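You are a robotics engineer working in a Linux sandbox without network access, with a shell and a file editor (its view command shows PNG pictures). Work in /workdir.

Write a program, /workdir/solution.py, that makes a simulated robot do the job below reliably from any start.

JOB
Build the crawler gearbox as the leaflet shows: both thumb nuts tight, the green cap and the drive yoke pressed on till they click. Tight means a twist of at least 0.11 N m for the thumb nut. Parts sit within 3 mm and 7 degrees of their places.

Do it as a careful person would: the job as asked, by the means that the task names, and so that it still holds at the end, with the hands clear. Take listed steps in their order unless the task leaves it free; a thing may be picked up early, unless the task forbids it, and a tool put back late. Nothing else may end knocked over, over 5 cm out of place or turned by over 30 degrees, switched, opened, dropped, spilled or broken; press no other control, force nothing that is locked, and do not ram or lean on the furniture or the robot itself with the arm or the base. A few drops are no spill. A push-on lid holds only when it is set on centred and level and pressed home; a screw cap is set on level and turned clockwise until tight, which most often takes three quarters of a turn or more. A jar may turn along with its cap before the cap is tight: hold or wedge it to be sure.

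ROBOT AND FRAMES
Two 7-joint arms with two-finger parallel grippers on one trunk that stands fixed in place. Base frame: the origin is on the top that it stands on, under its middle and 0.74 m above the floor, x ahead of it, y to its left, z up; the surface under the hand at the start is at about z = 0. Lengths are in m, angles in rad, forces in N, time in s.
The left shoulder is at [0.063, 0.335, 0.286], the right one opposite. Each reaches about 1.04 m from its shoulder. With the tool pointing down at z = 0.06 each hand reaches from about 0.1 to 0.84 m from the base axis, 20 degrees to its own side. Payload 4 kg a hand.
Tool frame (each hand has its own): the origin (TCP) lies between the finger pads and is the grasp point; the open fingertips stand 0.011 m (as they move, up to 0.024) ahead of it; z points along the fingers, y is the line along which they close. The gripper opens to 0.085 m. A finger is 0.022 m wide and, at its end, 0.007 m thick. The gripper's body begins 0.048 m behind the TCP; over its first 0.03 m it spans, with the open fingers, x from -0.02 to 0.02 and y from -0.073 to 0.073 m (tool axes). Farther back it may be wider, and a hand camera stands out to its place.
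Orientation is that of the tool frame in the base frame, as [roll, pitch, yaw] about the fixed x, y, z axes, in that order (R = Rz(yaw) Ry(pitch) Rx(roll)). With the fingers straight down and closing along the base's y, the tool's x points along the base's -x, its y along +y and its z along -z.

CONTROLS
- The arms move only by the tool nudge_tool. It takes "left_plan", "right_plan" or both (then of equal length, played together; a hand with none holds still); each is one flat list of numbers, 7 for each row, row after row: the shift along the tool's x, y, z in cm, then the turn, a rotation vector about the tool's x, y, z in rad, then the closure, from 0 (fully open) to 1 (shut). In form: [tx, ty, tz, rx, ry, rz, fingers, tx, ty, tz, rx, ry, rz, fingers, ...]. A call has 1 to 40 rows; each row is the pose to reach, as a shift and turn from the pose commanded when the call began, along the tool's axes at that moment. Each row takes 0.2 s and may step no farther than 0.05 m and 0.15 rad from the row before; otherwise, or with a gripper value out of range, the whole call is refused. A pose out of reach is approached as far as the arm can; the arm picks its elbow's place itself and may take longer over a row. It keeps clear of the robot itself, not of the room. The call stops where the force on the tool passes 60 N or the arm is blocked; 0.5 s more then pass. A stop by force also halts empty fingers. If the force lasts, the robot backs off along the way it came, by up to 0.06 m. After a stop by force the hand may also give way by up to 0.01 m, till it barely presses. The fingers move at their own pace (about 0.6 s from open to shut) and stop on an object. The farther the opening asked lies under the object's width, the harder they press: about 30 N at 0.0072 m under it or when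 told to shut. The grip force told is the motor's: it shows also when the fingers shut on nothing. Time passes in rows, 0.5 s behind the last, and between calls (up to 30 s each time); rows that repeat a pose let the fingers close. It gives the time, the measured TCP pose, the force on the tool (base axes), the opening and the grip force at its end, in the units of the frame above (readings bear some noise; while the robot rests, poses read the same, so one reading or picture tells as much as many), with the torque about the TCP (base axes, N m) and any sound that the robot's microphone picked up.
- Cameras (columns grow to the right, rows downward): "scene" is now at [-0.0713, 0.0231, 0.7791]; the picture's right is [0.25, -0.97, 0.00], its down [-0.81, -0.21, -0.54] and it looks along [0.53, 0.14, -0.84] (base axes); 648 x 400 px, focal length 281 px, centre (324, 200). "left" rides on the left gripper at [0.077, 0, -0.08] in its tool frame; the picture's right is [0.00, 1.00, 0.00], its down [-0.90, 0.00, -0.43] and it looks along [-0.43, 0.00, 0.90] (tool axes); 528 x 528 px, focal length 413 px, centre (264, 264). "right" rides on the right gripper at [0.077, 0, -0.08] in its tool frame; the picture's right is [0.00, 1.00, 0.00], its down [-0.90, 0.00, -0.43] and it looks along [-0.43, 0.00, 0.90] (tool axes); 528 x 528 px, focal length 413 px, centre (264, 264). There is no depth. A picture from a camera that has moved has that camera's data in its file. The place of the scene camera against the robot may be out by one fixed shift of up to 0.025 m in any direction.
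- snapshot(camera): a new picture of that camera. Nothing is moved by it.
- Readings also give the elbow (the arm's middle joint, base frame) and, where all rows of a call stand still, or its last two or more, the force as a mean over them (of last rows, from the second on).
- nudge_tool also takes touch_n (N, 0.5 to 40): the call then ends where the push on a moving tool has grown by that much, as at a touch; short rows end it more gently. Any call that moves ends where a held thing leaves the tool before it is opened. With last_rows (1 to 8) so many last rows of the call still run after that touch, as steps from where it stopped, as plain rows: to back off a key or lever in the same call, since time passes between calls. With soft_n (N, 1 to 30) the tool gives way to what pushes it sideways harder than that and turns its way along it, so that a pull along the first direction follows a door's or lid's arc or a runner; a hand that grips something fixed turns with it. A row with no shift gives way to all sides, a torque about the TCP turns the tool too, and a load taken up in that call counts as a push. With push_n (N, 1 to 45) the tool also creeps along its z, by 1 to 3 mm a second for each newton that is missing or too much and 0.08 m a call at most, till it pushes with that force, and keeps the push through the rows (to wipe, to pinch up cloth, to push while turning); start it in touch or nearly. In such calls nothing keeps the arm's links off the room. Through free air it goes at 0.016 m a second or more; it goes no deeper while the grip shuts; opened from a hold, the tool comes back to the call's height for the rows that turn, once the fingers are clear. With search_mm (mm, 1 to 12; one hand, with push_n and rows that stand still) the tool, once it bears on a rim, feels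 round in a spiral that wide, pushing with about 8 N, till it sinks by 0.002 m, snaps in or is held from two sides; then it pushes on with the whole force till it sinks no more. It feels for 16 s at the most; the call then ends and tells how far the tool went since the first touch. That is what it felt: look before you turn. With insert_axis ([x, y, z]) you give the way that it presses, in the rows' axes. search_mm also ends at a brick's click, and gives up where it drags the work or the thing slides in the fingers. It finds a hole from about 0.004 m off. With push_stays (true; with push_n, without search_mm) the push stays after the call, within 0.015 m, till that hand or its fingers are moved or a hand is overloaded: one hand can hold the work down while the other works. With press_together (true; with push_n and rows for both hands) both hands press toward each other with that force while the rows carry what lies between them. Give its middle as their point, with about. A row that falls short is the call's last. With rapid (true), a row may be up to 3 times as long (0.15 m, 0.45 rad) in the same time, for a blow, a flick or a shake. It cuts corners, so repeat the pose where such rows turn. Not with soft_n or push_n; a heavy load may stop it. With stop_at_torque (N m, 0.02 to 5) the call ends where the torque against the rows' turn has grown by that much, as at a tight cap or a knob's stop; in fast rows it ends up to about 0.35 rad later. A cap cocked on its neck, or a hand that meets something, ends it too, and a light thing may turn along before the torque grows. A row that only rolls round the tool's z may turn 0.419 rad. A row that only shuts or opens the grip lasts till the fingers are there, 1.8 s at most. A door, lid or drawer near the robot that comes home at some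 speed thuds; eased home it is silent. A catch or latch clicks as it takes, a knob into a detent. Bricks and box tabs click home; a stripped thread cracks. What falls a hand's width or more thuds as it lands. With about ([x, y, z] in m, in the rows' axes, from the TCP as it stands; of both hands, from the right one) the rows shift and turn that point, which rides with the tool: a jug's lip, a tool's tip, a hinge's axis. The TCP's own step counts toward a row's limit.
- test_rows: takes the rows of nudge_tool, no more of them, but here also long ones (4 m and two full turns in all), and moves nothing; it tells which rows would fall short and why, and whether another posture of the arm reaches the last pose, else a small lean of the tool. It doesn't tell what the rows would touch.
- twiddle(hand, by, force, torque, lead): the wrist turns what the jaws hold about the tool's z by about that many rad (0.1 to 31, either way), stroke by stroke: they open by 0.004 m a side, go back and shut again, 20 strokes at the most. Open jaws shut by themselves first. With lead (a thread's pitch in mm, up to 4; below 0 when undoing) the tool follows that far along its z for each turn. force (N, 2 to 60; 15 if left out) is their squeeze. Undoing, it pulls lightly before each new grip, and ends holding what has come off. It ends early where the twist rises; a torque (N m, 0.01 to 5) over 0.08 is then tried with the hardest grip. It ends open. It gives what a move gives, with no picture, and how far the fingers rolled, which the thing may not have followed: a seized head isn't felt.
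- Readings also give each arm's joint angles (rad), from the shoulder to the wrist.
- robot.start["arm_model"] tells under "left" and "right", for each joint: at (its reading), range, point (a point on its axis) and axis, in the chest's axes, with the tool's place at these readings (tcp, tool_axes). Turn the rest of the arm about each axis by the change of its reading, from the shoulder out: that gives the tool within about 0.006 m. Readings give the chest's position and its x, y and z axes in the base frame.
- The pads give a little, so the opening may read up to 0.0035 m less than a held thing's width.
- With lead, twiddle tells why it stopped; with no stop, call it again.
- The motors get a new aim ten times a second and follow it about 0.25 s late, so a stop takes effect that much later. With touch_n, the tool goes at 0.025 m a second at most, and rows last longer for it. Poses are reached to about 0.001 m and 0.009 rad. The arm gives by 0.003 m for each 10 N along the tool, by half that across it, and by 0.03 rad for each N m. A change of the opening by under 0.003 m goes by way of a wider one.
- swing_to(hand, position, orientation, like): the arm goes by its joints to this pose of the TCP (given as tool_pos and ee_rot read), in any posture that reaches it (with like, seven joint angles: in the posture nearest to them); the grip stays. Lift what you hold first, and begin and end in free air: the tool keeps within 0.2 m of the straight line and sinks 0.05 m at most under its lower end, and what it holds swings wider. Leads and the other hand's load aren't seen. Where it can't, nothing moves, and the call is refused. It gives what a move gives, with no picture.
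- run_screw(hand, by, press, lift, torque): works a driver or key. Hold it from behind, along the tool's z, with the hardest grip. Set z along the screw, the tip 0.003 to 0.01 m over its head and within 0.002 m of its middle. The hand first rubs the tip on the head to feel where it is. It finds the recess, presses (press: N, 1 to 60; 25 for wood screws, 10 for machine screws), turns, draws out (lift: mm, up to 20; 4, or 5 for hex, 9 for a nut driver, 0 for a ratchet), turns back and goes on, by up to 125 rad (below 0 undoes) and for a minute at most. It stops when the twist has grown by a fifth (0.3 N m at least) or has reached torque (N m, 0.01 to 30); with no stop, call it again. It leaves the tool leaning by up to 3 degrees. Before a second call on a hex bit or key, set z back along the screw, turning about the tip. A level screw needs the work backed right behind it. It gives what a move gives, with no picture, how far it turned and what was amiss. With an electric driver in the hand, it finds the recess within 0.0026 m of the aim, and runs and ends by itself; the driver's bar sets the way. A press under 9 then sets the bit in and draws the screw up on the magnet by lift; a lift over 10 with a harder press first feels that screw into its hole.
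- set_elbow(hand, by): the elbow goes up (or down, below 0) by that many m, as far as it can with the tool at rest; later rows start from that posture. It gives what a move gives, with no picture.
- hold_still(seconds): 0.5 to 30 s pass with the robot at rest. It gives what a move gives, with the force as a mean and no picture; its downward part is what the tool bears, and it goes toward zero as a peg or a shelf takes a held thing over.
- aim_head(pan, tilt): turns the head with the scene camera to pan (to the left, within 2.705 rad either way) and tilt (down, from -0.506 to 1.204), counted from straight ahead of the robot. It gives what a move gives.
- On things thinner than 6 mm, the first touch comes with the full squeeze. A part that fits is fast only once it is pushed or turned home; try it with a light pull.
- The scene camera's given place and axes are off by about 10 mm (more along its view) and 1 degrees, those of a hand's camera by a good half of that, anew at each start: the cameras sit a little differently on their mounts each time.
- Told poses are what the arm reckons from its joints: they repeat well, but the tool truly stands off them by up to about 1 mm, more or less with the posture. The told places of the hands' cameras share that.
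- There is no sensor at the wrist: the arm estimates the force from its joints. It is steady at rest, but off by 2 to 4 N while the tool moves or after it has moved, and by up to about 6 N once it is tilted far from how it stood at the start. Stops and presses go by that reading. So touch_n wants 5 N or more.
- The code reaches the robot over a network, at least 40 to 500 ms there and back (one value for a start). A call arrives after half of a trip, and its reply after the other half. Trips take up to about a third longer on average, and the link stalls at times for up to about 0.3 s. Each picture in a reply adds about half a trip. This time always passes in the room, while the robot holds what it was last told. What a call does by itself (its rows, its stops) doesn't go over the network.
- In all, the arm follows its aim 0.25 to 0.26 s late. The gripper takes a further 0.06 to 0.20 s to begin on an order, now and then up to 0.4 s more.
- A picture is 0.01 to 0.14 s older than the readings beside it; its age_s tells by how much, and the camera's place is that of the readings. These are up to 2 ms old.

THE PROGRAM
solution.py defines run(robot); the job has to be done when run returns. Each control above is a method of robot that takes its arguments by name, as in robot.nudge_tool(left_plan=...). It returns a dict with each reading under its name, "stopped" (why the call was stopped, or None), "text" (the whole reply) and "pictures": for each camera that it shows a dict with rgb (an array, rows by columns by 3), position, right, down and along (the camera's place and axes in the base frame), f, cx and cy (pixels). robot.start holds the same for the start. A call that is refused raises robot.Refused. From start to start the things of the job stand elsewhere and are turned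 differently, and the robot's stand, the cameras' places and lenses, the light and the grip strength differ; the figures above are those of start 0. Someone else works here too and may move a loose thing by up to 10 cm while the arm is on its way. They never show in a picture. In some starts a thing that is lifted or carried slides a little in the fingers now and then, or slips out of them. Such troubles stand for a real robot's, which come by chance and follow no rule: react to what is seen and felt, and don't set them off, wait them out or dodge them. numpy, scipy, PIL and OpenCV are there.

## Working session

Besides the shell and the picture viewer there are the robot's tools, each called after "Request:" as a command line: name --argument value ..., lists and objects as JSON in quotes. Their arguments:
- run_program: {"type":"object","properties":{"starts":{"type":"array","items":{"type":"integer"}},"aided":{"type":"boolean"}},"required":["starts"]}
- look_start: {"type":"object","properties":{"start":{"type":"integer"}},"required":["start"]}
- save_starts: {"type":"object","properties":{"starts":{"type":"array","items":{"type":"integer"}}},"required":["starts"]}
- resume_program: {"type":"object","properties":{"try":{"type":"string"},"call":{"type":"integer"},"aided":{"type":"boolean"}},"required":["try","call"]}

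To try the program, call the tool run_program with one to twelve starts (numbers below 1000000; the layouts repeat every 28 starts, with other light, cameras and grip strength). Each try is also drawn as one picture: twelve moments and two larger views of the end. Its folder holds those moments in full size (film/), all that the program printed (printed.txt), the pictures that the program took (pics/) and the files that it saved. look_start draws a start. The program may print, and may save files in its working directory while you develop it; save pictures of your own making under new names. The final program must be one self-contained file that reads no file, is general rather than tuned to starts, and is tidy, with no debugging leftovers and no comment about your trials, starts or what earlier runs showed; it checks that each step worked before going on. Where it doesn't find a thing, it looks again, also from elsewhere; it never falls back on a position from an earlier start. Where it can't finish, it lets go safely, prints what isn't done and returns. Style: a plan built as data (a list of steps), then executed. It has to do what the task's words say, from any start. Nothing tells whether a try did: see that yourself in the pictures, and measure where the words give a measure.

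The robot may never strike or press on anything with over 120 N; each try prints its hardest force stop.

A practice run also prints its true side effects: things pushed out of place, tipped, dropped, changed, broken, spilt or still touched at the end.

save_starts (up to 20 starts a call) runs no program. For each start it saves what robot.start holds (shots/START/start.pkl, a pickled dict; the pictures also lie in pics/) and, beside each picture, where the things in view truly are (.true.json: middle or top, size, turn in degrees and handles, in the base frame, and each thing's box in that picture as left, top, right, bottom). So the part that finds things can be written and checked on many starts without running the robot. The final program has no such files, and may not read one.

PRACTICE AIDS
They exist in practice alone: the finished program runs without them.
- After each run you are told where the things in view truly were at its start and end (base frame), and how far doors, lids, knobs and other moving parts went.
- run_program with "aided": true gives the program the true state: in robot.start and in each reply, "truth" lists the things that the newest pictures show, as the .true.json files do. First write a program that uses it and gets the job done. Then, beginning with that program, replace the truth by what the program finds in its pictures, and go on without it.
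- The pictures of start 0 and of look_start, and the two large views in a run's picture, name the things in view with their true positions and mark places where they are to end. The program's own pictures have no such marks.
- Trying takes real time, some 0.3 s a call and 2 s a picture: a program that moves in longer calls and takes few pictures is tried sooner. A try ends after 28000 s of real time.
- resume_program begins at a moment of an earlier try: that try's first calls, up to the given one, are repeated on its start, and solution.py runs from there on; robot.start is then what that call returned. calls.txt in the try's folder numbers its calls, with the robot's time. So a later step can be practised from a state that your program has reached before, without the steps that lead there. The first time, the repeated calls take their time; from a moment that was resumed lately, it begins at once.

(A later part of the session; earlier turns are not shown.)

Request:
run_program --starts '[56,57,58,59,61,62,63,64,65,66,68,69]'

```text
start 56: the program ran to its end; ended at 2628 s after 1478 calls; force stops 0; side effects: gb bearing2 on the floor; picture: runs/028_start56/film.png
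truly, at the start (base frame, m): ball bearing middle [0.065, 0.235, 0.004], turned 177.0 degrees; ball bearing middle [0.158, 0.016, 0.004], turned 118.0 degrees; ball bearing middle [0.451, 0.368, 0.004], turned -44.0 degrees; ball bearing middle [0.351, 0.322, 0.004], turned 58.0 degrees; ball bearing middle [0.147, 0.118, 0.004], turned 103.0 degrees; ball bearing middle [0.097, 0.169, 0.004], turned 50.0 degrees; long shaft middle [0.422, 0.029, 0.039], turned -91.0 degrees; short shaft middle [0.422, -0.016, 0.029], turned -91.0 degrees; output shaft middle [0.423, 0.074, 0.034], turned -91.0 degrees; small gear middle [0.151, -0.043, 0.008], turned -12.0 degrees; idler gear middle [0.143, -0.196, 0.008], turned -34.0 degrees; large gear middle [0.243, 0.188, 0.008], turned -24.0 degrees; spur gear middle [0.378, -0.191, 0.006], turned -86.0 degrees; bearing bridge middle [0.356, 0.012, 0.016], turned -89.0 degrees; spacer middle [0.388, -0.286, 0.012], turned 9.0 degrees; spacer middle [0.472, -0.302, 0.012], turned -131.0 degrees
truly, at the end (base frame, m): ball bearing middle [0.277, 0.045, 0.049], turned 177.0 degrees; ball bearing middle [-0.907, 0.527, -0.729], turned -31.0 degrees; ball bearing middle [0.276, 0.015, 0.049], turned 58.0 degrees; long shaft middle [0.277, 0.045, 0.041], turned -91.0 degrees; short shaft middle [0.277, 0.015, 0.031], turned -92.0 degrees; output shaft middle [0.035, -0.046, 0.006], turned -64.0 degrees; idler gear middle [0.276, 0.015, 0.031], turned -64.0 degrees; large gear middle [0.277, -0.03, 0.031], turned -24.0 degrees; spur gear middle [0.277, 0.044, 0.059], turned -86.0 degrees; bearing bridge middle [0.277, 0.007, 0.045], turned -90.0 degrees; thumb nut middle [0.277, -0.075, 0.054], turned 24.0 degrees; thumb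 nut middle [0.277, 0.09, 0.054], turned 180.0 degrees; retaining cap middle [0.298, -0.172, 0.008], turned -151.0 degrees; drive yoke middle [0.062, -0.034, 0.009], turned -55.0 degrees

start 57: the program ran to its end; ended at 4076 s after 2523 calls; force stops 0; side effects: none; picture: runs/028_start57/film.png
truly, at the start (base frame, m): ball bearing middle [0.102, 0.069, 0.004], turned -18.0 degrees; ball bearing middle [0.444, 0.304, 0.004], turned 80.0 degrees; ball bearing middle [0.305, 0.321, 0.004], turned -2.0 degrees; ball bearing middle [0.177, 0.24, 0.004], turned 127.0 degrees; ball bearing middle [0.112, 0.135, 0.004], turned 148.0 degrees; ball bearing middle [0.186, 0.145, 0.004], turned -47.0 degrees; long shaft middle [0.432, 0.185, 0.039], turned -90.0 degrees; short shaft middle [0.432, 0.14, 0.029], turned -90.0 degrees; output shaft middle [0.432, 0.23, 0.034], turned -90.0 degrees; small gear middle [0.36, 0.268, 0.008], turned 147.0 degrees; idler gear middle [0.136, -0.209, 0.008], turned -70.0 degrees; large gear middle [0.097, -0.001, 0.008], turned 119.0 degrees; spur gear middle [0.379, -0.065, 0.006], turned 45.0 degrees; bearing bridge middle [0.371, 0.093, 0.016], turned -90.0 degrees; spacer middle [0.458, 0.061, 0.012], turned -129.0 degrees; spacer middle [0.374, 0.345, 0.012], turned -121.0 degrees
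truly, at the end (base frame, m): ball bearing middle [0.102, 0.069, 0.004], turned -18.0 degrees; ball bearing middle [0.444, 0.304, 0.004], turned 80.0 degrees; ball bearing middle [0.305, 0.321, 0.004], turned -2.0 degrees; ball bearing middle [0.199, 0.24, 0.004], turned 127.0 degrees; ball bearing middle [0.112, 0.135, 0.004], turned 148.0 degrees; ball bearing middle [0.468, -0.333, 0.011], turned 107.0 degrees; long shaft middle [0.23, 0.299, 0.033], turned 91.0 degrees; output shaft middle [0.356, 0.096, 0.004], turned -175.0 degrees; small gear middle [0.36, 0.268, 0.008], turned 147.0 degrees; idler gear middle [0.136, -0.209, 0.008], turned -70.0 degrees; large gear middle [0.097, -0.001, 0.008], turned 119.0 degrees; spur gear middle [0.379, -0.065, 0.006], turned 44.0 degrees; bearing bridge middle [0.373, 0.094, 0.016], turned -90.0 degrees; spacer middle [0.458, 0.061, 0.012], turned -129.0 degrees; spacer middle [0.374, 0.345, 0.012], turned -121.0 degrees; thumb nut middle [0.388, -0.138, 0.009], turned -138.0 degrees

start 58: the program ran to its end; ended at 3274 s after 1816 calls; force stops 0; side effects: none; picture: runs/028_start58/film.png
truly, at the start (base frame, m): ball bearing middle [0.377, -0.102, 0.004], turned -147.0 degrees; ball bearing middle [0.134, 0.025, 0.004], turned 87.0 degrees; ball bearing middle [0.062, 0.145, 0.004], turned 92.0 degrees; ball bearing middle [0.255, 0.14, 0.004], turned 77.0 degrees; ball bearing middle [0.348, 0.258, 0.004], turned 98.0 degrees; ball bearing middle [0.149, 0.074, 0.004], turned 5.0 degrees; long shaft middle [0.382, 0.035, 0.039], turned -90.0 degrees; output shaft middle [0.382, 0.08, 0.034], turned -90.0 degrees; small gear middle [0.153, -0.092, 0.008], turned -172.0 degrees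; idler gear middle [0.217, -0.285, 0.008], turned -136.0 degrees; large gear middle [0.049, -0.224, 0.008], turned 10.0 degrees; spur gear middle [0.314, -0.272, 0.006], turned -32.0 degrees; bearing bridge middle [0.311, -0.081, 0.016], turned -89.0 degrees; spacer middle [0.047, -0.071, 0.012], turned 117.0 degrees; spacer middle [0.106, -0.092, 0.012], turned 77.0 degrees; thumb nut middle [0.253, 0.216, 0.009], turned -27.0 degrees
truly, at the end (base frame, m): ball bearing middle [0.378, -0.102, 0.004], turned -146.0 degrees; ball bearing middle [0.134, 0.025, 0.004], turned 87.0 degrees; ball bearing middle [0.062, 0.145, 0.004], turned 92.0 degrees; ball bearing middle [0.255, 0.14, 0.004], turned 77.0 degrees; ball bearing middle [0.348, 0.258, 0.004], turned 98.0 degrees; ball bearing middle [0.149, 0.075, 0.004], turned 6.0 degrees; long shaft middle [0.171, -0.21, 0.033], turned 161.0 degrees; short shaft middle [0.382, -0.01, 0.029], turned -90.0 degrees; output shaft middle [0.349, 0.181, 0.028], turned -99.0 degrees; small gear middle [0.153, -0.092, 0.008], turned -172.0 degrees; idler gear middle [0.217, -0.285, 0.008], turned -136.0 degrees; large gear middle [0.049, -0.224, 0.008], turned 10.0 degrees; spur gear middle [0.314, -0.272, 0.006], turned -32.0 degrees; bearing bridge middle [0.311, -0.081, 0.016], turned -90.0 degrees; spacer middle [0.047, -0.071, 0.012], turned 117.0 degrees; spacer middle [0.106, -0.092, 0.012], turned 77.0 degrees

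start 59: the program ran to its end; ended at 1451 s after 965 calls; force stops 0; side effects: gb shaft in is still touched; picture: runs/028_start59/film.png
truly, at the start (base frame, m): ball bearing middle [0.053, 0.178, 0.004], turned -64.0 degrees; ball bearing middle [0.175, 0.28, 0.004], turned 0.0 degrees; ball bearing middle [-0.004, 0.085, 0.004], turned 22.0 degrees; ball bearing middle [0.382, -0.019, 0.004], turned 75.0 degrees; ball bearing middle [0.201, 0.196, 0.004], turned -139.0 degrees; ball bearing middle [0.131, 0.019, 0.004], turned 5.0 degrees; long shaft middle [0.38, 0.135, 0.039], turned -99.0 degrees; short shaft middle [0.373, 0.091, 0.029], turned -99.0 degrees; output shaft middle [0.386, 0.18, 0.034], turned -99.0 degrees; small gear middle [0.151, -0.053, 0.008], turned 93.0 degrees; idler gear middle [0.383, -0.249, 0.008], turned 26.0 degrees; large gear middle [0.246, -0.184, 0.008], turned 20.0 degrees; spur gear middle [0.058, -0.083, 0.006], turned -8.0 degrees; bearing bridge middle [0.316, -0.05, 0.016], turned -91.0 degrees; spacer middle [0.41, -0.095, 0.012], turned 91.0 degrees; spacer middle [0.412, -0.188, 0.012], turned 165.0 degrees
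truly, at the end (base frame, m): ball bearing middle [0.053, 0.178, 0.004], turned -64.0 degrees; ball bearing middle [0.175, 0.28, 0.004], turned 0.0 degrees; ball bearing middle [-0.004, 0.085, 0.004], turned 22.0 degrees; ball bearing middle [0.382, -0.019, 0.004], turned 75.0 degrees; ball bearing middle [0.201, 0.196, 0.004], turned -139.0 degrees; ball bearing middle [0.131, 0.019, 0.004], turned 5.0 degrees; long shaft middle [0.266, 0.238, 0.113], turned -50.0 degrees; small gear middle [0.151, -0.053, 0.008], turned 93.0 degrees; idler gear middle [0.383, -0.249, 0.008], turned 26.0 degrees; large gear middle [0.246, -0.184, 0.008], turned 20.0 degrees; spur gear middle [0.058, -0.083, 0.006], turned -8.0 degrees; bearing bridge middle [0.326, -0.052, 0.016], turned -86.0 degrees; spacer middle [0.41, -0.095, 0.012], turned 91.0 degrees; spacer middle [0.412, -0.188, 0.012], turned 165.0 degrees; thumb nut middle [0.28, 0.266, 0.009], turned 18.0 degrees; thumb nut middle [0.1, 0.111, 0.009], turned 145.0 degrees

start 61: the program ran to its end; ended at 4403 s after 2236 calls; force stops 0; side effects: gb bearing5 on the floor; picture: runs/028_start61/film.png
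truly, at the start (base frame, m): ball bearing middle [0.265, 0.057, 0.004], turned 49.0 degrees; ball bearing middle [0.389, 0.059, 0.004], turned 73.0 degrees; ball bearing middle [0.295, 0.19, 0.004], turned 63.0 degrees; ball bearing middle [0.159, -0.066, 0.004], turned 148.0 degrees; ball bearing middle [0.125, 0.132, 0.004], turned 70.0 degrees; ball bearing middle [0.181, 0.296, 0.004], turned -99.0 degrees; long shaft middle [0.468, 0.005, 0.039], turned -88.0 degrees; short shaft middle [0.469, -0.04, 0.029], turned -88.0 degrees; output shaft middle [0.467, 0.05, 0.034], turned -88.0 degrees; small gear middle [0.348, -0.222, 0.008], turned -136.0 degrees; idler gear middle [0.438, -0.369, 0.008], turned 107.0 degrees; large gear middle [0.176, -0.262, 0.008], turned 164.0 degrees; spur gear middle [0.431, -0.246, 0.006], turned 161.0 degrees; bearing bridge middle [0.398, -0.071, 0.016], turned -96.0 degrees; spacer middle [0.268, -0.366, 0.012], turned -40.0 degrees; thumb nut middle [0.423, 0.159, 0.009], turned -140.0 degrees
truly, at the end (base frame, m): ball bearing middle [0.277, -0.13, 0.02], turned 73.0 degrees; ball bearing middle [0.277, -0.085, 0.049], turned 64.0 degrees; long shaft middle [0.278, -0.055, 0.041], turned -88.0 degrees; short shaft middle [0.277, -0.085, 0.031], turned -88.0 degrees; output shaft middle [0.204, -0.117, 0.006], turned 148.0 degrees; idler gear middle [0.277, -0.085, 0.031], turned 108.0 degrees; large gear middle [0.277, -0.129, 0.031], turned 164.0 degrees; spur gear middle [0.278, -0.055, 0.059], turned 162.0 degrees; bearing bridge middle [0.277, -0.092, 0.045], turned -90.0 degrees; thumb nut middle [0.277, -0.175, 0.054], turned -167.0 degrees; thumb nut middle [0.277, -0.01, 0.054], turned 51.0 degrees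; drive yoke middle [0.182, -0.137, 0.009], turned -58.0 degrees; plate rest middle [0.398, -0.072, 0.006], turned -96.0 degrees; shaft holder middle [0.467, 0.005, 0.009], turned -89.0 degrees; purple motor driver middle [0.313, -0.466, 0.012], turned -90.0 degrees; leaflet middle [0.612, -0.104, 0.133], turned -90.0 degrees
t')
                              ^^^^^^^^^^^^^^^^^^^^^^^^^^^^^^^^^^^^
RuntimeError: dev time limit

start 62: the program ran to its end; ended at 4402 s after 2816 calls; force stops 0; side effects: none; picture: runs/028_start62/film.png
truly, at the start (base frame, m): ball bearing middle [0.272, 0.139, 0.004], turned -84.0 degrees; ball bearing middle [0.244, 0.361, 0.004], turned 149.0 degrees; ball bearing middle [0.349, 0.221, 0.004], turned -27.0 degrees; ball bearing middle [0.366, 0.14, 0.004], turned -69.0 degrees; ball bearing middle [0.155, 0.006, 0.004], turned -88.0 degrees; ball bearing middle [0.146, 0.105, 0.004], turned -175.0 degrees; long shaft middle [0.4, -0.015, 0.039], turned -96.0 degrees; short shaft middle [0.395, -0.06, 0.029], turned -96.0 degrees; output shaft middle [0.405, 0.029, 0.034], turned -96.0 degrees; small gear middle [0.44, -0.297, 0.008], turned -63.0 degrees; idler gear middle [0.364, -0.264, 0.008], turned 32.0 degrees; large gear middle [0.406, -0.18, 0.008], turned -157.0 degrees; spur gear middle [0.271, -0.243, 0.006], turned -156.0 degrees; bearing bridge middle [0.329, -0.071, 0.016], turned -86.0 degrees; spacer middle [0.302, 0.207, 0.012], turned -138.0 degrees; spacer middle [0.158, -0.239, 0.012], turned -131.0 degrees
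truly, at the end (base frame, m): ball bearing middle [0.446, -0.063, 0.004], turned 126.0 degrees; ball bearing middle [0.227, -0.035, 0.049], turned -26.0 degrees; output shaft middle [0.244, -0.187, 0.006], turned 164.0 degrees; large gear middle [0.227, -0.079, 0.031], turned 172.0 degrees; spur gear middle [0.228, -0.005, 0.059], turned -156.0 degrees; bearing bridge middle [0.227, -0.042, 0.045], turned -90.0 degrees; spacer middle [0.227, -0.125, 0.028], turned -138.0 degrees; thumb nut middle [0.227, -0.125, 0.054], turned -59.0 degrees; thumb nut middle [0.227, 0.04, 0.054], turned 116.0 degrees; retaining cap middle [0.138, -0.062, 0.008], turned -112.0 degrees; drive yoke middle [0.229, -0.212, 0.009], turned 138.0 degrees; leaflet middle [0.554, -0.041, 0.133], turned -90.0 degrees; shaft holder middle [0.4, -0.015, 0.009], turned -96.0 degrees; plate rest middle [0.329, -0.072, 0.006], turned -86.0 degrees
t')
                              ^^^^^^^^^^^^^^^^^^^^^^^^^^^^^^^^^^^^
RuntimeError: dev time limit

start 63: the program ran to its end; ended at 4401 s after 2464 calls; force stops 0; side effects: none; picture: runs/028_start63/film.png
truly, at the start (base frame, m): ball bearing middle [0.205, 0.17, 0.004], turned 87.0 degrees; ball bearing middle [0.115, 0.07, 0.004], turned 52.0 degrees; ball bearing middle [0.121, -0.014, 0.004], turned -168.0 degrees; ball bearing middle [0.32, 0.117, 0.004], turned -56.0 degrees; ball bearing middle [0.185, 0.28, 0.004], turned 21.0 degrees; ball bearing middle [0.439, -0.056, 0.004], turned -159.0 degrees; long shaft middle [0.384, 0.033, 0.039], turned -93.0 degrees; short shaft middle [0.382, -0.012, 0.029], turned -93.0 degrees; output shaft middle [0.387, 0.078, 0.034], turned -93.0 degrees; small gear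 middle [0.166, -0.226, 0.008], turned 40.0 degrees; idler gear middle [0.379, -0.081, 0.008], turned -89.0 degrees; large gear middle [0.123, -0.099, 0.008], turned 159.0 degrees; spur gear middle [0.271, -0.243, 0.006], turned 171.0 degrees; bearing bridge middle [0.316, -0.082, 0.016], turned -93.0 degrees; spacer middle [0.426, 0.157, 0.012], turned -26.0 degrees; spacer middle [0.036, -0.123, 0.012], turned -63.0 degrees
truly, at the end (base frame, m): ball bearing middle [0.227, -0.08, 0.056], turned 6.0 degrees; ball bearing middle [0.227, -0.035, 0.049], turned 140.0 degrees; output shaft middle [0.227, -0.104, 0.064], turned -28.0 degrees; idler gear middle [0.227, -0.035, 0.031], turned -44.0 degrees; large gear middle [0.226, -0.079, 0.031], turned 159.0 degrees; spur gear middle [0.226, -0.005, 0.059], turned 170.0 degrees; bearing bridge middle [0.226, -0.042, 0.045], turned -90.0 degrees; thumb nut middle [0.227, 0.04, 0.054], turned 149.0 degrees; thumb nut middle [0.227, -0.125, 0.054], turned 160.0 degrees; retaining cap middle [0.331, -0.281, 0.008], turned 33.0 degrees; drive yoke middle [0.227, -0.132, 0.074], turned -89.0 degrees; shaft holder middle [0.384, 0.033, 0.009], turned -93.0 degrees
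t')
                              ^^^^^^^^^^^^^^^^^^^^^^^^^^^^^^^^^^^^
RuntimeError: dev time limit

start 64: the program ran to its end; ended at 3021 s after 1800 calls; force stops 0; side effects: none; picture: runs/028_start64/film.png
truly, at the start (base frame, m): ball bearing middle [0.173, 0.039, 0.004], turned 21.0 degrees; ball bearing middle [0.272, 0.345, 0.004], turned 13.0 degrees; ball bearing middle [0.356, 0.169, 0.004], turned 30.0 degrees; ball bearing middle [0.426, 0.192, 0.004], turned -52.0 degrees; ball bearing middle [0.316, 0.26, 0.004], turned 26.0 degrees; ball bearing middle [0.428, 0.315, 0.004], turned 130.0 degrees; long shaft middle [0.464, 0.079, 0.039], turned -93.0 degrees; short shaft middle [0.462, 0.034, 0.029], turned -93.0 degrees; output shaft middle [0.466, 0.124, 0.034], turned -93.0 degrees; small gear middle [0.162, -0.013, 0.008], turned -78.0 degrees; idler gear middle [0.37, -0.239, 0.008], turned 64.0 degrees; large gear middle [0.191, -0.34, 0.008], turned 177.0 degrees; spur gear middle [0.499, -0.281, 0.006], turned 57.0 degrees; bearing bridge middle [0.383, 0.012, 0.016], turned -77.0 degrees; spacer middle [0.47, -0.112, 0.012], turned -19.0 degrees; spacer middle [0.427, 0.247, 0.012], turned 65.0 degrees
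truly, at the end (base frame, m): ball bearing middle [0.173, 0.039, 0.004], turned 21.0 degrees; ball bearing middle [0.272, 0.345, 0.004], turned 13.0 degrees; ball bearing middle [0.356, 0.169, 0.004], turned 30.0 degrees; ball bearing middle [0.426, 0.192, 0.004], turned -52.0 degrees; ball bearing middle [0.318, 0.264, 0.004], turned 29.0 degrees; long shaft middle [0.23, 0.21, 0.033], turned -33.0 degrees; small gear middle [0.185, -0.044, 0.008], turned -57.0 degrees; idler gear middle [0.305, -0.193, 0.008], turned 77.0 degrees; large gear middle [0.191, -0.34, 0.008], turned 177.0 degrees; spur gear middle [0.499, -0.281, 0.006], turned 57.0 degrees; bearing bridge middle [0.387, 0.013, 0.016], turned -75.0 degrees; spacer middle [0.47, -0.112, 0.012], turned -19.0 degrees; spacer middle [0.427, 0.247, 0.012], turned 65.0 degrees; thumb nut middle [0.112, 0.198, 0.009], turned 108.0 degrees; thumb nut middle [0.155, -0.164, 0.009], turned -164.0 degrees; retaining cap middle [0.215, -0.149, 0.008], turned -63.0 degrees

start 65: the program ran to its end; ended at 3341 s after 2065 calls; force stops 0; side effects: gb nut1 is still touched; picture: runs/028_start65/film.png
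truly, at the start (base frame, m): ball bearing middle [0.21, -0.19, 0.004], turned 34.0 degrees; ball bearing middle [0.134, 0.029, 0.004], turned 50.0 degrees; ball bearing middle [0.414, -0.172, 0.004], turned -92.0 degrees; ball bearing middle [0.361, 0.182, 0.004], turned 29.0 degrees; ball bearing middle [0.436, 0.105, 0.004], turned 6.0 degrees; ball bearing middle [0.129, 0.142, 0.004], turned 63.0 degrees; long shaft middle [0.375, 0.035, 0.039], turned -92.0 degrees; short shaft middle [0.373, -0.01, 0.029], turned -92.0 degrees; output shaft middle [0.377, 0.08, 0.034], turned -92.0 degrees; small gear middle [0.147, -0.189, 0.008], turned 158.0 degrees; idler gear middle [0.422, -0.086, 0.008], turned -54.0 degrees; large gear middle [0.282, -0.232, 0.008], turned -143.0 degrees; spur gear middle [0.193, -0.33, 0.006], turned -74.0 degrees; bearing bridge middle [0.307, -0.042, 0.016], turned -92.0 degrees; spacer middle [0.494, -0.242, 0.012], turned 75.0 degrees; spacer middle [0.34, -0.165, 0.012], turned -86.0 degrees
truly, at the end (base frame, m): ball bearing middle [0.21, -0.19, 0.004], turned 34.0 degrees; ball bearing middle [0.2, 0.241, 0.004], turned 104.0 degrees; ball bearing middle [0.414, -0.172, 0.004], turned -92.0 degrees; ball bearing middle [0.361, 0.182, 0.004], turned 29.0 degrees; ball bearing middle [0.436, 0.105, 0.004], turned 6.0 degrees; ball bearing middle [0.129, 0.142, 0.004], turned 63.0 degrees; long shaft middle [0.305, 0.24, 0.033], turned -117.0 degrees; output shaft middle [0.185, 0.195, 0.028], turned 154.0 degrees; small gear middle [0.147, -0.189, 0.008], turned 158.0 degrees; idler gear middle [0.127, 0.058, 0.008], turned -58.0 degrees; large gear middle [0.282, -0.232, 0.008], turned -143.0 degrees; spur gear middle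 [0.305, 0.135, 0.006], turned -174.0 degrees; bearing bridge middle [0.307, -0.042, 0.016], turned -92.0 degrees; spacer middle [0.494, -0.242, 0.012], turned 75.0 degrees; spacer middle [0.34, -0.165, 0.012], turned -86.0 degrees; thumb nut middle [0.241, 0.281, 0.009], turned 106.0 degrees

start 66: the program ran to its end; ended at 3572 s after 2012 calls; force stops 0; side effects: none; picture: runs/028_start66/film.png
truly, at the start (base frame, m): ball bearing middle [0.41, -0.171, 0.004], turned -174.0 degrees; ball bearing middle [0.421, 0.147, 0.004], turned -47.0 degrees; ball bearing middle [0.224, 0.002, 0.004], turned -70.0 degrees; ball bearing middle [0.172, 0.033, 0.004], turned 6.0 degrees; ball bearing middle [0.156, -0.122, 0.004], turned -81.0 degrees; ball bearing middle [0.279, 0.071, 0.004], turned 46.0 degrees; long shaft middle [0.446, 0.019, 0.039], turned -104.0 degrees; short shaft middle [0.435, -0.025, 0.029], turned -104.0 degrees; output shaft middle [0.456, 0.063, 0.034], turned -104.0 degrees; small gear middle [0.132, -0.198, 0.008], turned -169.0 degrees; idler gear middle [0.238, -0.374, 0.008], turned -138.0 degrees; large gear middle [0.154, -0.035, 0.008], turned -140.0 degrees; spur gear middle [0.318, -0.302, 0.006], turned 70.0 degrees; bearing bridge middle [0.36, -0.097, 0.016], turned -90.0 degrees; spacer middle [0.248, -0.244, 0.012], turned -158.0 degrees; spacer middle [0.199, 0.07, 0.012], turned 98.0 degrees
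truly, at the end (base frame, m): ball bearing middle [0.41, -0.171, 0.004], turned -174.0 degrees; ball bearing middle [0.421, 0.147, 0.004], turned -47.0 degrees; ball bearing middle [0.224, 0.002, 0.004], turned -70.0 degrees; ball bearing middle [0.172, 0.033, 0.004], turned 6.0 degrees; ball bearing middle [0.157, -0.129, 0.004], turned -85.0 degrees; ball bearing middle [0.279, 0.071, 0.004], turned 46.0 degrees; long shaft middle [0.365, 0.075, 0.033], turned 146.0 degrees; output shaft middle [0.169, 0.164, 0.028], turned 84.0 degrees; small gear middle [0.132, -0.198, 0.008], turned -169.0 degrees; idler gear middle [0.238, -0.374, 0.008], turned -138.0 degrees; large gear middle [0.154, -0.035, 0.008], turned -140.0 degrees; spur gear middle [0.318, -0.302, 0.006], turned 70.0 degrees; bearing bridge middle [0.36, -0.097, 0.016], turned -90.0 degrees; spacer middle [0.248, -0.244, 0.012], turned -158.0 degrees; spacer middle [0.199, 0.07, 0.012], turned 98.0 degrees; thumb nut middle [0.178, 0.236, 0.009], turned 36.0 degrees

start 68: the program ran to its end; ended at 4400 s after 2765 calls; force stops 0; side effects: none; picture: runs/028_start68/film.png
truly, at the start (base frame, m): ball bearing middle [0.161, -0.089, 0.004], turned -2.0 degrees; ball bearing middle [0.215, 0.264, 0.004], turned 140.0 degrees; ball bearing middle [0.194, 0.118, 0.004], turned -51.0 degrees; ball bearing middle [0.295, 0.159, 0.004], turned -109.0 degrees; ball bearing middle [0.115, -0.054, 0.004], turned -133.0 degrees; ball bearing middle [0.435, 0.308, 0.004], turned 144.0 degrees; long shaft middle [0.435, 0.067, 0.039], turned -88.0 degrees; short shaft middle [0.436, 0.022, 0.029], turned -88.0 degrees; output shaft middle [0.433, 0.112, 0.034], turned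 -88.0 degrees; small gear middle [0.374, 0.177, 0.008], turned -133.0 degrees; idler gear middle [0.151, -0.227, 0.008], turned 138.0 degrees; large gear middle [0.15, 0.05, 0.008], turned 19.0 degrees; spur gear middle [0.173, -0.145, 0.006], turned 6.0 degrees; bearing bridge middle [0.37, -0.015, 0.016], turned -88.0 degrees; spacer middle [0.297, -0.201, 0.012], turned -15.0 degrees; spacer middle [0.431, -0.236, 0.012], turned -48.0 degrees
truly, at the end (base frame, m): ball bearing middle [0.277, 0.015, 0.049], turned 138.0 degrees; ball bearing middle [0.175, 0.037, 0.004], turned -134.0 degrees; long shaft middle [0.278, 0.045, 0.041], turned -86.0 degrees; short shaft middle [0.277, 0.015, 0.031], turned -86.0 degrees; output shaft middle [0.112, 0.165, 0.006], turned 107.0 degrees; idler gear middle [0.277, 0.015, 0.031], turned 139.0 degrees; large gear middle [0.277, -0.029, 0.031], turned 20.0 degrees; spur gear middle [0.278, 0.045, 0.059], turned 7.0 degrees; bearing bridge middle [0.278, 0.008, 0.045], turned -90.0 degrees; spacer middle [0.277, 0.09, 0.028], turned -16.0 degrees; thumb nut middle [0.277, 0.09, 0.054], turned -31.0 degrees; thumb nut middle [0.277, -0.075, 0.054], turned 41.0 degrees; retaining cap middle [0.414, -0.148, 0.008], turned -24.0 degrees; drive yoke middle [0.139, 0.177, 0.009], turned 115.0 degrees; plate rest middle [0.37, -0.016, 0.006], turned -88.0 degrees; shaft holder middle [0.435, 0.067, 0.009], turned -88.0 degrees
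t')
                              ^^^^^^^^^^^^^^^^^^^^^^^^^^^^^^^^^^^^
RuntimeError: dev time limit

start 69: the program ran to its end; ended at 1037 s after 907 calls; force stops 0; side effects: none; picture: runs/028_start69/film.png
truly, at the start (base frame, m): ball bearing middle [0.268, 0.184, 0.004], turned -161.0 degrees; ball bearing middle [0.334, 0.155, 0.004], turned -26.0 degrees; ball bearing middle [0.147, 0.084, 0.004], turned 14.0 degrees; ball bearing middle [0.192, 0.208, 0.004], turned -155.0 degrees; ball bearing middle [0.043, 0.25, 0.004], turned 37.0 degrees; long shaft middle [0.391, 0.018, 0.039], turned -103.0 degrees; short shaft middle [0.381, -0.026, 0.029], turned -103.0 degrees; output shaft middle [0.401, 0.062, 0.034], turned -103.0 degrees; small gear middle [0.299, -0.247, 0.008], turned 32.0 degrees; idler gear middle [0.275, -0.189, 0.008], turned -174.0 degrees; large gear middle [0.175, -0.237, 0.008], turned 20.0 degrees; spur gear middle [0.428, -0.299, 0.006], turned 81.0 degrees; bearing bridge middle [0.31, -0.047, 0.016], turned -90.0 degrees; spacer middle [0.28, 0.143, 0.012], turned 177.0 degrees; spacer middle [0.334, -0.173, 0.012], turned 161.0 degrees; thumb nut middle [0.138, 0.017, 0.009], turned -62.0 degrees
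truly, at the end (base frame, m): ball bearing middle [0.268, 0.184, 0.004], turned -161.0 degrees; output shaft middle [0.401, 0.062, 0.034], turned -103.0 degrees; small gear middle [0.299, -0.247, 0.008], turned 32.0 degrees; idler gear middle [0.275, -0.189, 0.008], turned -174.0 degrees; large gear middle [0.175, -0.237, 0.008], turned 20.0 degrees; spur gear middle [0.428, -0.299, 0.006], turned 81.0 degrees; bearing bridge middle [0.31, -0.047, 0.016], turned -90.0 degrees; spacer middle [0.28, 0.143, 0.012], turned 177.0 degrees; spacer middle [0.334, -0.173, 0.012], turned 161.0 degrees; thumb nut middle [0.138, 0.017, 0.009], turned -62.0 degrees; thumb nut middle [0.147, -0.138, 0.009], turned -67.0 degrees; retaining cap middle [0.375, -0.333, 0.008], turned -4.0 degrees; drive yoke middle [0.23, -0.295, 0.012], turned -118.0 degrees; plate rest middle [0.31, -0.049, 0.006], turned -90.0 degrees; memory stick middle [0.211, -0.468, 0.029], turned -90.0 degrees; purple motor driver middle [0.263, -0.416, 0.012], turned -90.0 degrees
```

```bash
cd /workdir; for s in 56 68; do sed -n '/STEP 18/,$p' runs/028_start$s/log.txt | head -42 | sed 's/  */ /g' | cut -c1-190; echo; done
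```

```text
STEP 18 drive yoke call 1060
 approach drive yoke [214.1 -22.6 0. ] right head 0.00 lean 0.00 turn 0.00 slack 12 call 1060
 prongs 1.16
 located v143 [212.4 -17. 0. ] yaw 1.160 shares 0.88 0.74
 watch v144 slide 0.00 w16.8
 watch v145 slide 0.00 w16.8
 #1085 nudge_tool {'touch_n': 6.0} t1987 [277.1 -30.4 80.8] F [-0.3, 1.0, 1.1] M [0.07, -0.14, 0.06] w16.8 heard: snap | stopped in row 10: TOUCH
 foot [37. -0.1 53.3] left 2.7
 prongs -3.95
 check v147 dz -0.1 share 0.72 False col 0.72
!! drive yoke: the drive yoke does not sit in its place
 approach drive yoke [277. -30.7 52.9] right head 2.33 lean 0.00 turn 0.00 slack 12 call 1100
 prongs -3.97
 located v149 [277.2 -30.8 52.9] yaw -3.966 shares 0.75 0.72
 watch v150 slide 0.00 w16.8
 watch v151 slide 0.00 w16.8
 #1118 nudge_tool {'push_n': 10} t2033 [277.3 -30.5 80.5] F [-0.4, -1.2, 10.9] M [-0.02, 0.02, -0.05] w16.8 
 #1119 nudge_tool {'push_n': 15} t2035 [277.2 -30.4 80.2] F [-0.9, -1.0, 15.3] M [0.03, 0.01, 0.01] w16.8 
 #1120 nudge_tool {'push_n': 15} t2038 [277.1 -30.1 80.2] F [-0.7, -2.1, 15.5] M [-0.03, 0.03, 0.02] w16.8 
 #1121 nudge_tool {'push_n': 20} t2040 [276.8 -29.9 76.9] F [-2.4, -1.9, 20.4] M [0.03, 0.0, 0.03] w16.8 
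 #1122 nudge_tool {'push_n': 25} t2042 [276.8 -29.9 76.9] F [-3.0, -2.9, 25.5] M [-0.02, 0.03, 0.03] w16.8 
 foot [37.3 -0.2 55.6] left 0.0
!! drive yoke: the drive yoke does not click
 LOST #1128 nudge_tool from [277.1 -31.1 88.3] to [196.3 -30.5 117.5] 0.0
 #1128 nudge_tool {} t2053 [196.3 -30.5 117.5] F [0.6, 2.6, 1.7] M [-0.19, 0.03, -0.01] w0.0 stopped in row 6: the held thing left the tool
!! drive yoke: the right hand did not get there: stopped in row 6 (right hand): the held thing left the tool; the commanded pose is now the measured one
 #1129 nudge_tool {} t2054 [196.7 -30.5 117.4] F [0.5, 2.5, 1.5] M [-0.18, -0.03, -0.01] w0.0 heard: thud, thud
 seek drive yoke [196.8 -30.8 101.8] v151
 examined v156 [196.8 -30.8 12. ] None
 examined v162 [ 50.7 -46. 10. ] [ 58.6 -35. 8.5] tilt 1.57 yaw -2.39 astray 1
 #1241 nudge_tool {'touch_n': 6.0} t2233 [ 40.4 -60.5 32.2] F [1.0, 1.1, -0.8] M [0.01, -0.12, 0.09] w0.0 stopped in row 13: TOUCH
 !! swept to [ 58.6 -35. 8.5] left call 1241
!! drive yoke: there is no room to take the drive yoke
 seek drive yoke [ 58.6 -35. 8.5] v162
 examined v166 [ 58.6 -35. 12. ] [ 63.3 -37.6 8.5] tilt 1.57 yaw -2.28 astray 1
 #1290 nudge_tool {'touch_n': 6.0} t2326 [80.5 -7.5 33.9] F [0.2, -0.6, -0.2] M [0.2, -0.31, -0.17] w0.0 stopped in row 13: TOUCH
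 !! swept to [ 63.3 -37.6 8.5] left call 1290
!! drive yoke: there is no room to take the drive yoke
 seek drive yoke [ 63.3 -37.6 8.5] v166
 examined v170 [ 63.3 -37.6 12. ] [ 61.3 -28.5 4.9] tilt 1.57 yaw -2.31 astray 1
 !! swept to [ 67.8 -52.6 4.9] right call 1334
!! drive yoke: there is no room to take the drive yoke

STEP 18 drive yoke call 1037
 approach drive yoke [431.1 -57.7 0. ] left head -1.57 lean 0.00 turn 0.00 slack 12 call 1037
 prongs 0.74
 located v143 [431.1 -58.9 0. ] yaw 0.745 shares 0.94 0.74
 watch v144 slide 0.00 w16.8
 watch v145 slide 0.00 w16.8
 #1061 nudge_tool {'touch_n': 6.0} t1912 [277.3 -31.2 80.8] F [-0.7, 0.1, 1.7] M [-0.01, 0.07, 0.22] w16.8 heard: snap | stopped in row 10: TOUCH
 foot [37.6 -0.7 53.8] left 2.8
 prongs -3.31
 check v147 dz 0.5 share 0.67 False col 0.68
!! drive yoke: the drive yoke does not sit in its place
 approach drive yoke [278.3 -31.1 53.5] left head -1.74 lean 0.00 turn 0.00 slack 12 call 1078
 prongs -3.27
 located v149 [278.6 -31.2 53.5] yaw -3.270 shares 0.58 0.84
 watch v150 slide 0.00 w17.1
 watch v151 slide -0.50 w17.1
 #1099 nudge_tool {'push_n': 10} t1968 [277.9 -31.8 80.9] F [-2.6, 2.3, 8.9] M [-0.31, 0.1, 0.13] w17.1 
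 #1100 nudge_tool {'push_n': 15} t1970 [278. -31.9 80.8] F [-3.0, 3.6, 15.4] M [-0.24, 0.17, 0.1] w17.1 
 #1101 nudge_tool {'push_n': 15} t1972 [278. -32. 80.8] F [-3.1, 4.0, 15.7] M [-0.3, 0.17, 0.08] w17.1 
 #1102 nudge_tool {'push_n': 20} t1974 [278.1 -32.1 80.7] F [-3.3, 5.3, 20.0] M [-0.29, 0.21, 0.06] w17.1 
 #1103 nudge_tool {'push_n': 25} t1976 [278.3 -32.1 80.6] F [-4.3, 6.8, 24.4] M [-0.27, 0.15, 0.1] w16.8 
 foot [38.2 0.6 57.5] left 0.0
!! drive yoke: the drive yoke does not click
 #1112 nudge_tool {'touch_n': 6.0} t1994 [184.9 -30.4 25.9] F [-0.4, 0.3, 1.2] M [0.02, 0.02, 0.22] w16.8 stopped in row 12: TOUCH
 foot [ 37.2 -93.1 -1.2] left 2.8
 set_down [185.1 -29.9 27.1] head -2.66 lean 0.00
 approach drive yoke [184.8 -30.5 0. ] left head -1.57 lean 0.00 turn 0.00 slack 12 call 1115
!! drive yoke: the drive yoke is not seen clearly
 seek drive yoke [186.7 -23.9 12.2] v153
 examined v158 [209.1 -20. 14. ] None
 examined v161 [186.7 -23.9 12. ] [204. -20. 8.5] tilt 1.57 yaw 0.45 astray 1
 approach drive yoke [193.1 -25.2 8.5] left head 0.19 lean 0.45 turn -1.57 slack 12 call 1176
!! drive yoke: the fingers did not close on the drive yoke
 seek drive yoke [204. -20. 8.5] v161
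 examined v166 [215.3 -20.6 20. ] None
 examined v169 [204. -20. 12.] [190.2 -25.3 8.5] tilt 1.57 yaw 0.18 astray 1
 approach drive yoke [178.2 -27.5 8.5] right head 0.18 lean 0.45 turn -1.57 slack 12 call 1235
 #1263 nudge_tool {'touch_n': 6.0} t2254 [189.5 168.7 35.3] F [-1.7, 0.4, 0.6] M [-0.02, 0.19, -0.02] w15.7 stopped in row 4: TOUCH
 foot [-157.3 -107.5 12.2] left 16.2
 set_down [189.5 168.5 23.1] head -2.96 lean -1.12
 approach drive yoke [170. 165.3 0. ] right head 1.48 lean 0.00 turn 0.00 slack 12 call 1266
!! drive yoke: the drive yoke is not where it was
```

```bash
cd /workdir; W=700 python3 sm.py 028_start56 028_start61 028_start62 028_start63 028_start68 | cut -c1-520; W=2500 python3 sm.py 028_start69 028_start59
```

```text
== 028_start56 
  7: A L h-1.57 l0.00 t0.00 s12 aside-5 #482; put [170 -190 23] h-1.57 l0.00; 
  9: !spacer is not where it was; chk v85 -1.9/0.18/0.00; 
  12: A R h-1.05 l0.25 t0.00 s12 #746; put [169 196 27] h-1.05 l0.25; 
  14: El384; El383; El383; El383; 
  18: !drive yoke does not sit in its place; !drive yoke does not click; LOST [277 -31 88]; !right hand did not get there: stopped in row 6 (right hand):; <thud, >; seek v151; ex v156[196 -30 12]-; ex v162 [58 -35 8] t1.57 y-2.39 a1; SWEPT [58 -35 8] left call 1241; !there is no room to take drive yoke; seek v162; ex v166 [63 -37 8] t1.57 y-2.28 a1; SWEPT [63 -37 8] left call 1290; !there is no room to take drive yoke; seek v166; ex v170 [61 -28 4] t1
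== 028_start61 
  6: !fingers did not close on small gear; chk v66 0.4/0.25/0.00; seek v66; ex v71[348 -223 12]-; ex v78 [266 -266 7] t0.00 y0.00 a0; 
  8: A L h0.00 l0.25 t0.00 s12 #696; put [167 -210 24] h0.00 l0.25; loc v94 0.42/0.70; 
  9: A L h0.00 l0.65 t0.00 s12 aside5 #766; put [165 21 27] h0.52 l0.65; 
  10: A R h0.26 l0.25 t0.00 s12 #827; put [288 -255 28] h0.26 l0.25; 
  14: A R h-0.52 l0.25 t0.00 s12 #1050; put [199 225 27] h-0.52 l0.25; 
  18: !drive yoke does not sit in its place; !drive yoke does not click; <thud, >; put [185 -134 27] h-2.37 l0.00; !drive yoke is not seen clearly; seek v170; ex v175[207 -118 24]-; ex v178[184 -128 12]-; ex v185[199 -120 10]-; seek v197; ex v202[207 -115 16]-
== 028_start62 
  -: Er144; 
  4: S; 
  6: A R h-2.09 l0.25 t0.00 s12 #457; Er-167; put [334 -208 27] h-1.05 l0.25; 
  8: A R h2.62 l0.25 t0.00 s12 #585; put [366 -227 25] h2.09 l0.25; 
  9: A L h-0.52 l0.25 t0.00 s12 #650; put [183 -223 27] h-0.52 l0.25; 
  14: A L h-0.26 l0.25 t0.00 s12 #890; El397; El394; El384; put [288 225 27] h-0.26 l0.25; 
  15: A R h0.00 l0.25 t0.00 s12 #985; put [139 0 27] h-0.52 l0.25; 
  16: !thumb nut is not seen clearly; seek v135; ex v140[208 191 12]-; ex v147 [261 220 8] t0.00 y0.00 a0; 
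  18: !drive yoke does not sit in its place; !drive yoke does not click; put [230 -209 27] h-2.11 l0.00; !drive yoke is not seen clearly; seek v171; ex v176[233 -205 12]-; ex v183[238 -194 1
== 028_start63 
  6: A L h-0.52 l0.25 t0.00 s12 #451; !small gear is not seen clearly; chk v66 -0.8/0.27/0.00; seek v66; ex v71[164 -226 12]-; ex v76[157 -295 18]-; A L h0.52 l0.25 t0.00 s12 #758; put [198 -225 27] h0.52 l0.25; chk v92 0.2/0.36/0.00; 
  10: !spacer is not where it was; chk v119 -0.6/0.19/0.00; S; 
  12: S; 
  14: A R h-0.26 l0.25 t0.00 s12 #1152; put [213 225 27] h-0.26 l0.25; S; 
  18: !drive yoke does not sit in its place; !drive yoke does not click; LOST [225 -80 88]; !left hand did not get there: stopped in row 6 (left hand): h; seek v182; ex v187[228 -157 12]-; ex v194[217 -167 12]-; ex v201[224 -141 72]-; seek v209; ex v214[225 -42 12]-; ex v221[217 -166 12]-; ex v228[223 -138 76]-; 
== 028_start68 
  -: Er135; 
  2: S; 
  4: S; 
  5: S; 
  6: slide v69 0.75; 
  7: A L h-0.52 l0.25 t0.00 s12 #509; put [197 -223 25] h-0.52 l0.25; 
  8: loc v81 0.42/0.73; 
  9: S; 
  11: LOST [277 8 81]; !bridge has slipped out; 
  18: !drive yoke does not sit in its place; !drive yoke does not click; put [185 -29 27] h-2.66 l0.00; !drive yoke is not seen clearly; seek v153; ex v158[209 -20 14]-; ex v161 [204 -20 8] t1.57 y0.45 a1; A L h0.19 l0.45 t-1.57 s12 #1176; !fingers did not close on drive yoke; seek v161; ex v166[215 -20 20]-; ex v169 [190 -25 8] t1.57 y0.18 a1; A R h0.18 l0.45 t-1.57 s12 #1235; put [189 168 23] h-2.96 l-1.12; !drive yoke is not where it was; seek v170; ex v175[170 165 12]-; El38
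== 028_start69 
  0: DROP long shaft [177 -134 35]; seek v29; ex v34 [-17 -142 4] t1.57 y-1.29 a1; put [6 -184 26] h0.28 l0.00; seek v34; ex v39 [17 -179 4] t1.57 y-2.87 a1; A R h-2.87 l0.65 t-1.57 s12 #381; put [-16 -188 27] h-2.87 l0.65; seek v39; ex v44 [17 -176 4] t1.57 y0.25 a1; A L h3.13 l0.45 t-1.57 s12 #445; !it found no way there; nothing moved; A L h-0.01 l-1.00 t1.57 s12 #468; !it found no way there; nothing moved; A L h3.13 l0.45 t-1.57 s12 #477; !it found no way there; nothing moved; A L h-0.01 l-1.00 t1.57 s12 #480; !it found no way there; nothing moved; A L h3.13 l0.45 t-1.57 s12 #483; !it found no way there; nothing moved; A R h-2.89 l0.65 t-1.57 s12 #486; !it found no way there; nothing moved; A L h-0.01 l-1.00 t1.57 s12 #488; !it found no way there; nothing moved; A L h3.13 l0.45 t-1.57 s12 #491; !it found no way there; nothing moved; A R h-2.89 l0.65 t-1.57 s12 #494; !it found no way there; nothing moved; A L h-2.89 l-0.30 t0.00 s12 #496; !it found no way there; nothing moved; FAILED long shaft; 
  1: !it found no way there; nothing moved; !it found no way there; nothing moved; !it found no way there; nothing moved; !it found no way there; nothing moved; !it found no way there; nothing moved; !it found no way there; nothing moved; !it found no way there; nothing moved; !it found no way there; nothing moved; !it found no way there; nothing moved; !it found no way there; nothing moved; !it found no way there; nothing moved; !it found no way there; nothing moved; FAILED get green cap; 
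  2: !it found no way there; nothing moved; !it found no way there; nothing moved; !it found no way there; nothing moved; !it found no way there; nothing moved; !it found no way there; nothing moved; !it found no way there; nothing moved; !it found no way there; nothing moved; !it found no way there; nothing moved; !it found no way there; nothing moved; !it found no way there; nothing moved; !it found no way there; nothing moved; !it found no way there; nothing moved; FAILED get drive yoke; 
  3: !it found no way there; nothing moved; !it found no way there; nothing moved; !it found no way there; nothing moved; !it found no way there; nothing moved; !it found no way there; nothing moved; !it found no way there; nothing moved; !it found no way there; nothing moved; !it found no way there; nothing moved; !it found no way there; nothing moved; !it found no way there; nothing moved; !it found no way there; nothing moved; !it found no way there; nothing moved; FAILED get thumb n
== 028_start59 
  -: !base's screws are not seen well enough; 
  0: DROP drive yoke [341 -4 35]; seek v37; Er-144; ex v42[344 -10 12]-; ex v49 [392 21 8] t1.57 y-0.72 a1; A R h-0.99 l0.45 t-1.57 s12 #450; Er-126; put [306 175 22] h1.63 l-1.12; GOT drive yoke v52; put [305 195 27] h1.11 l0.00; 
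  1: DROP long shaft [213 -125 38]; seek v55; ex v60 [282 -121 4] t1.57 y-2.30 a1; put [142 185 26] h-2.82 l0.00; seek v60; ex v65 [122 179 4] t1.57 y-2.83 a1; A R h-2.83 l0.45 t-1.57 s12 #610; !it found no way there; nothing moved; !it found no way there; nothing moved; !it found no way there; nothing moved; !it found no way there; nothing moved; !it found no way there; nothing moved; !it found no way there; nothing moved; !it found no way there; nothing moved; !it found no way there; nothing moved; !it found no way there; nothing moved; !it found no way there; nothing moved; !it found no way there; nothing moved; FAILED long shaft; !it found no way there; nothing moved; !it found no way there; nothing moved; !it found no way there; nothing moved; !it found no way there; nothing moved; !it found no way there; nothing moved; !it found no way there; nothing moved; !it found no way there; nothing moved; !it found no way there; nothing moved; !it found no way there; nothing moved; !it found no way there; nothing moved; !it found no way there; nothing moved; !it found no way there; nothing moved; 
  2: !it found no way there; nothing moved; !it found no way there; nothing moved; !it found no way there; nothing moved; !it found no way there; nothing moved; !it found no way there; nothing moved; !it found no way there; nothing moved; !it found no way there; nothing moved; !it found no way there; nothing moved; !it found no way there; nothing moved; !it found no way there; nothing moved; !it found no way there; nothing moved; !it found no way there; nothing moved; FAILED get output shaft; 
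  3: !it found no way there; nothing moved; !it found no way there; nothing moved; !it found no way there; nothing moved; !it found no way there; nothing moved; !it found no way there; nothing moved; !it found no way there; nothing moved; !it found no way there; nothing moved; !it found no way there; nothing moved; !it found no way there; nothing moved; !it found no way there; nothing moved; !it found no way there; nothing moved; !it found no way there; nothing moved; FAILED get green cap; 
  4: !it found no way there; nothing moved; !it found no way there; nothing moved; !it found no way there; nothing
```

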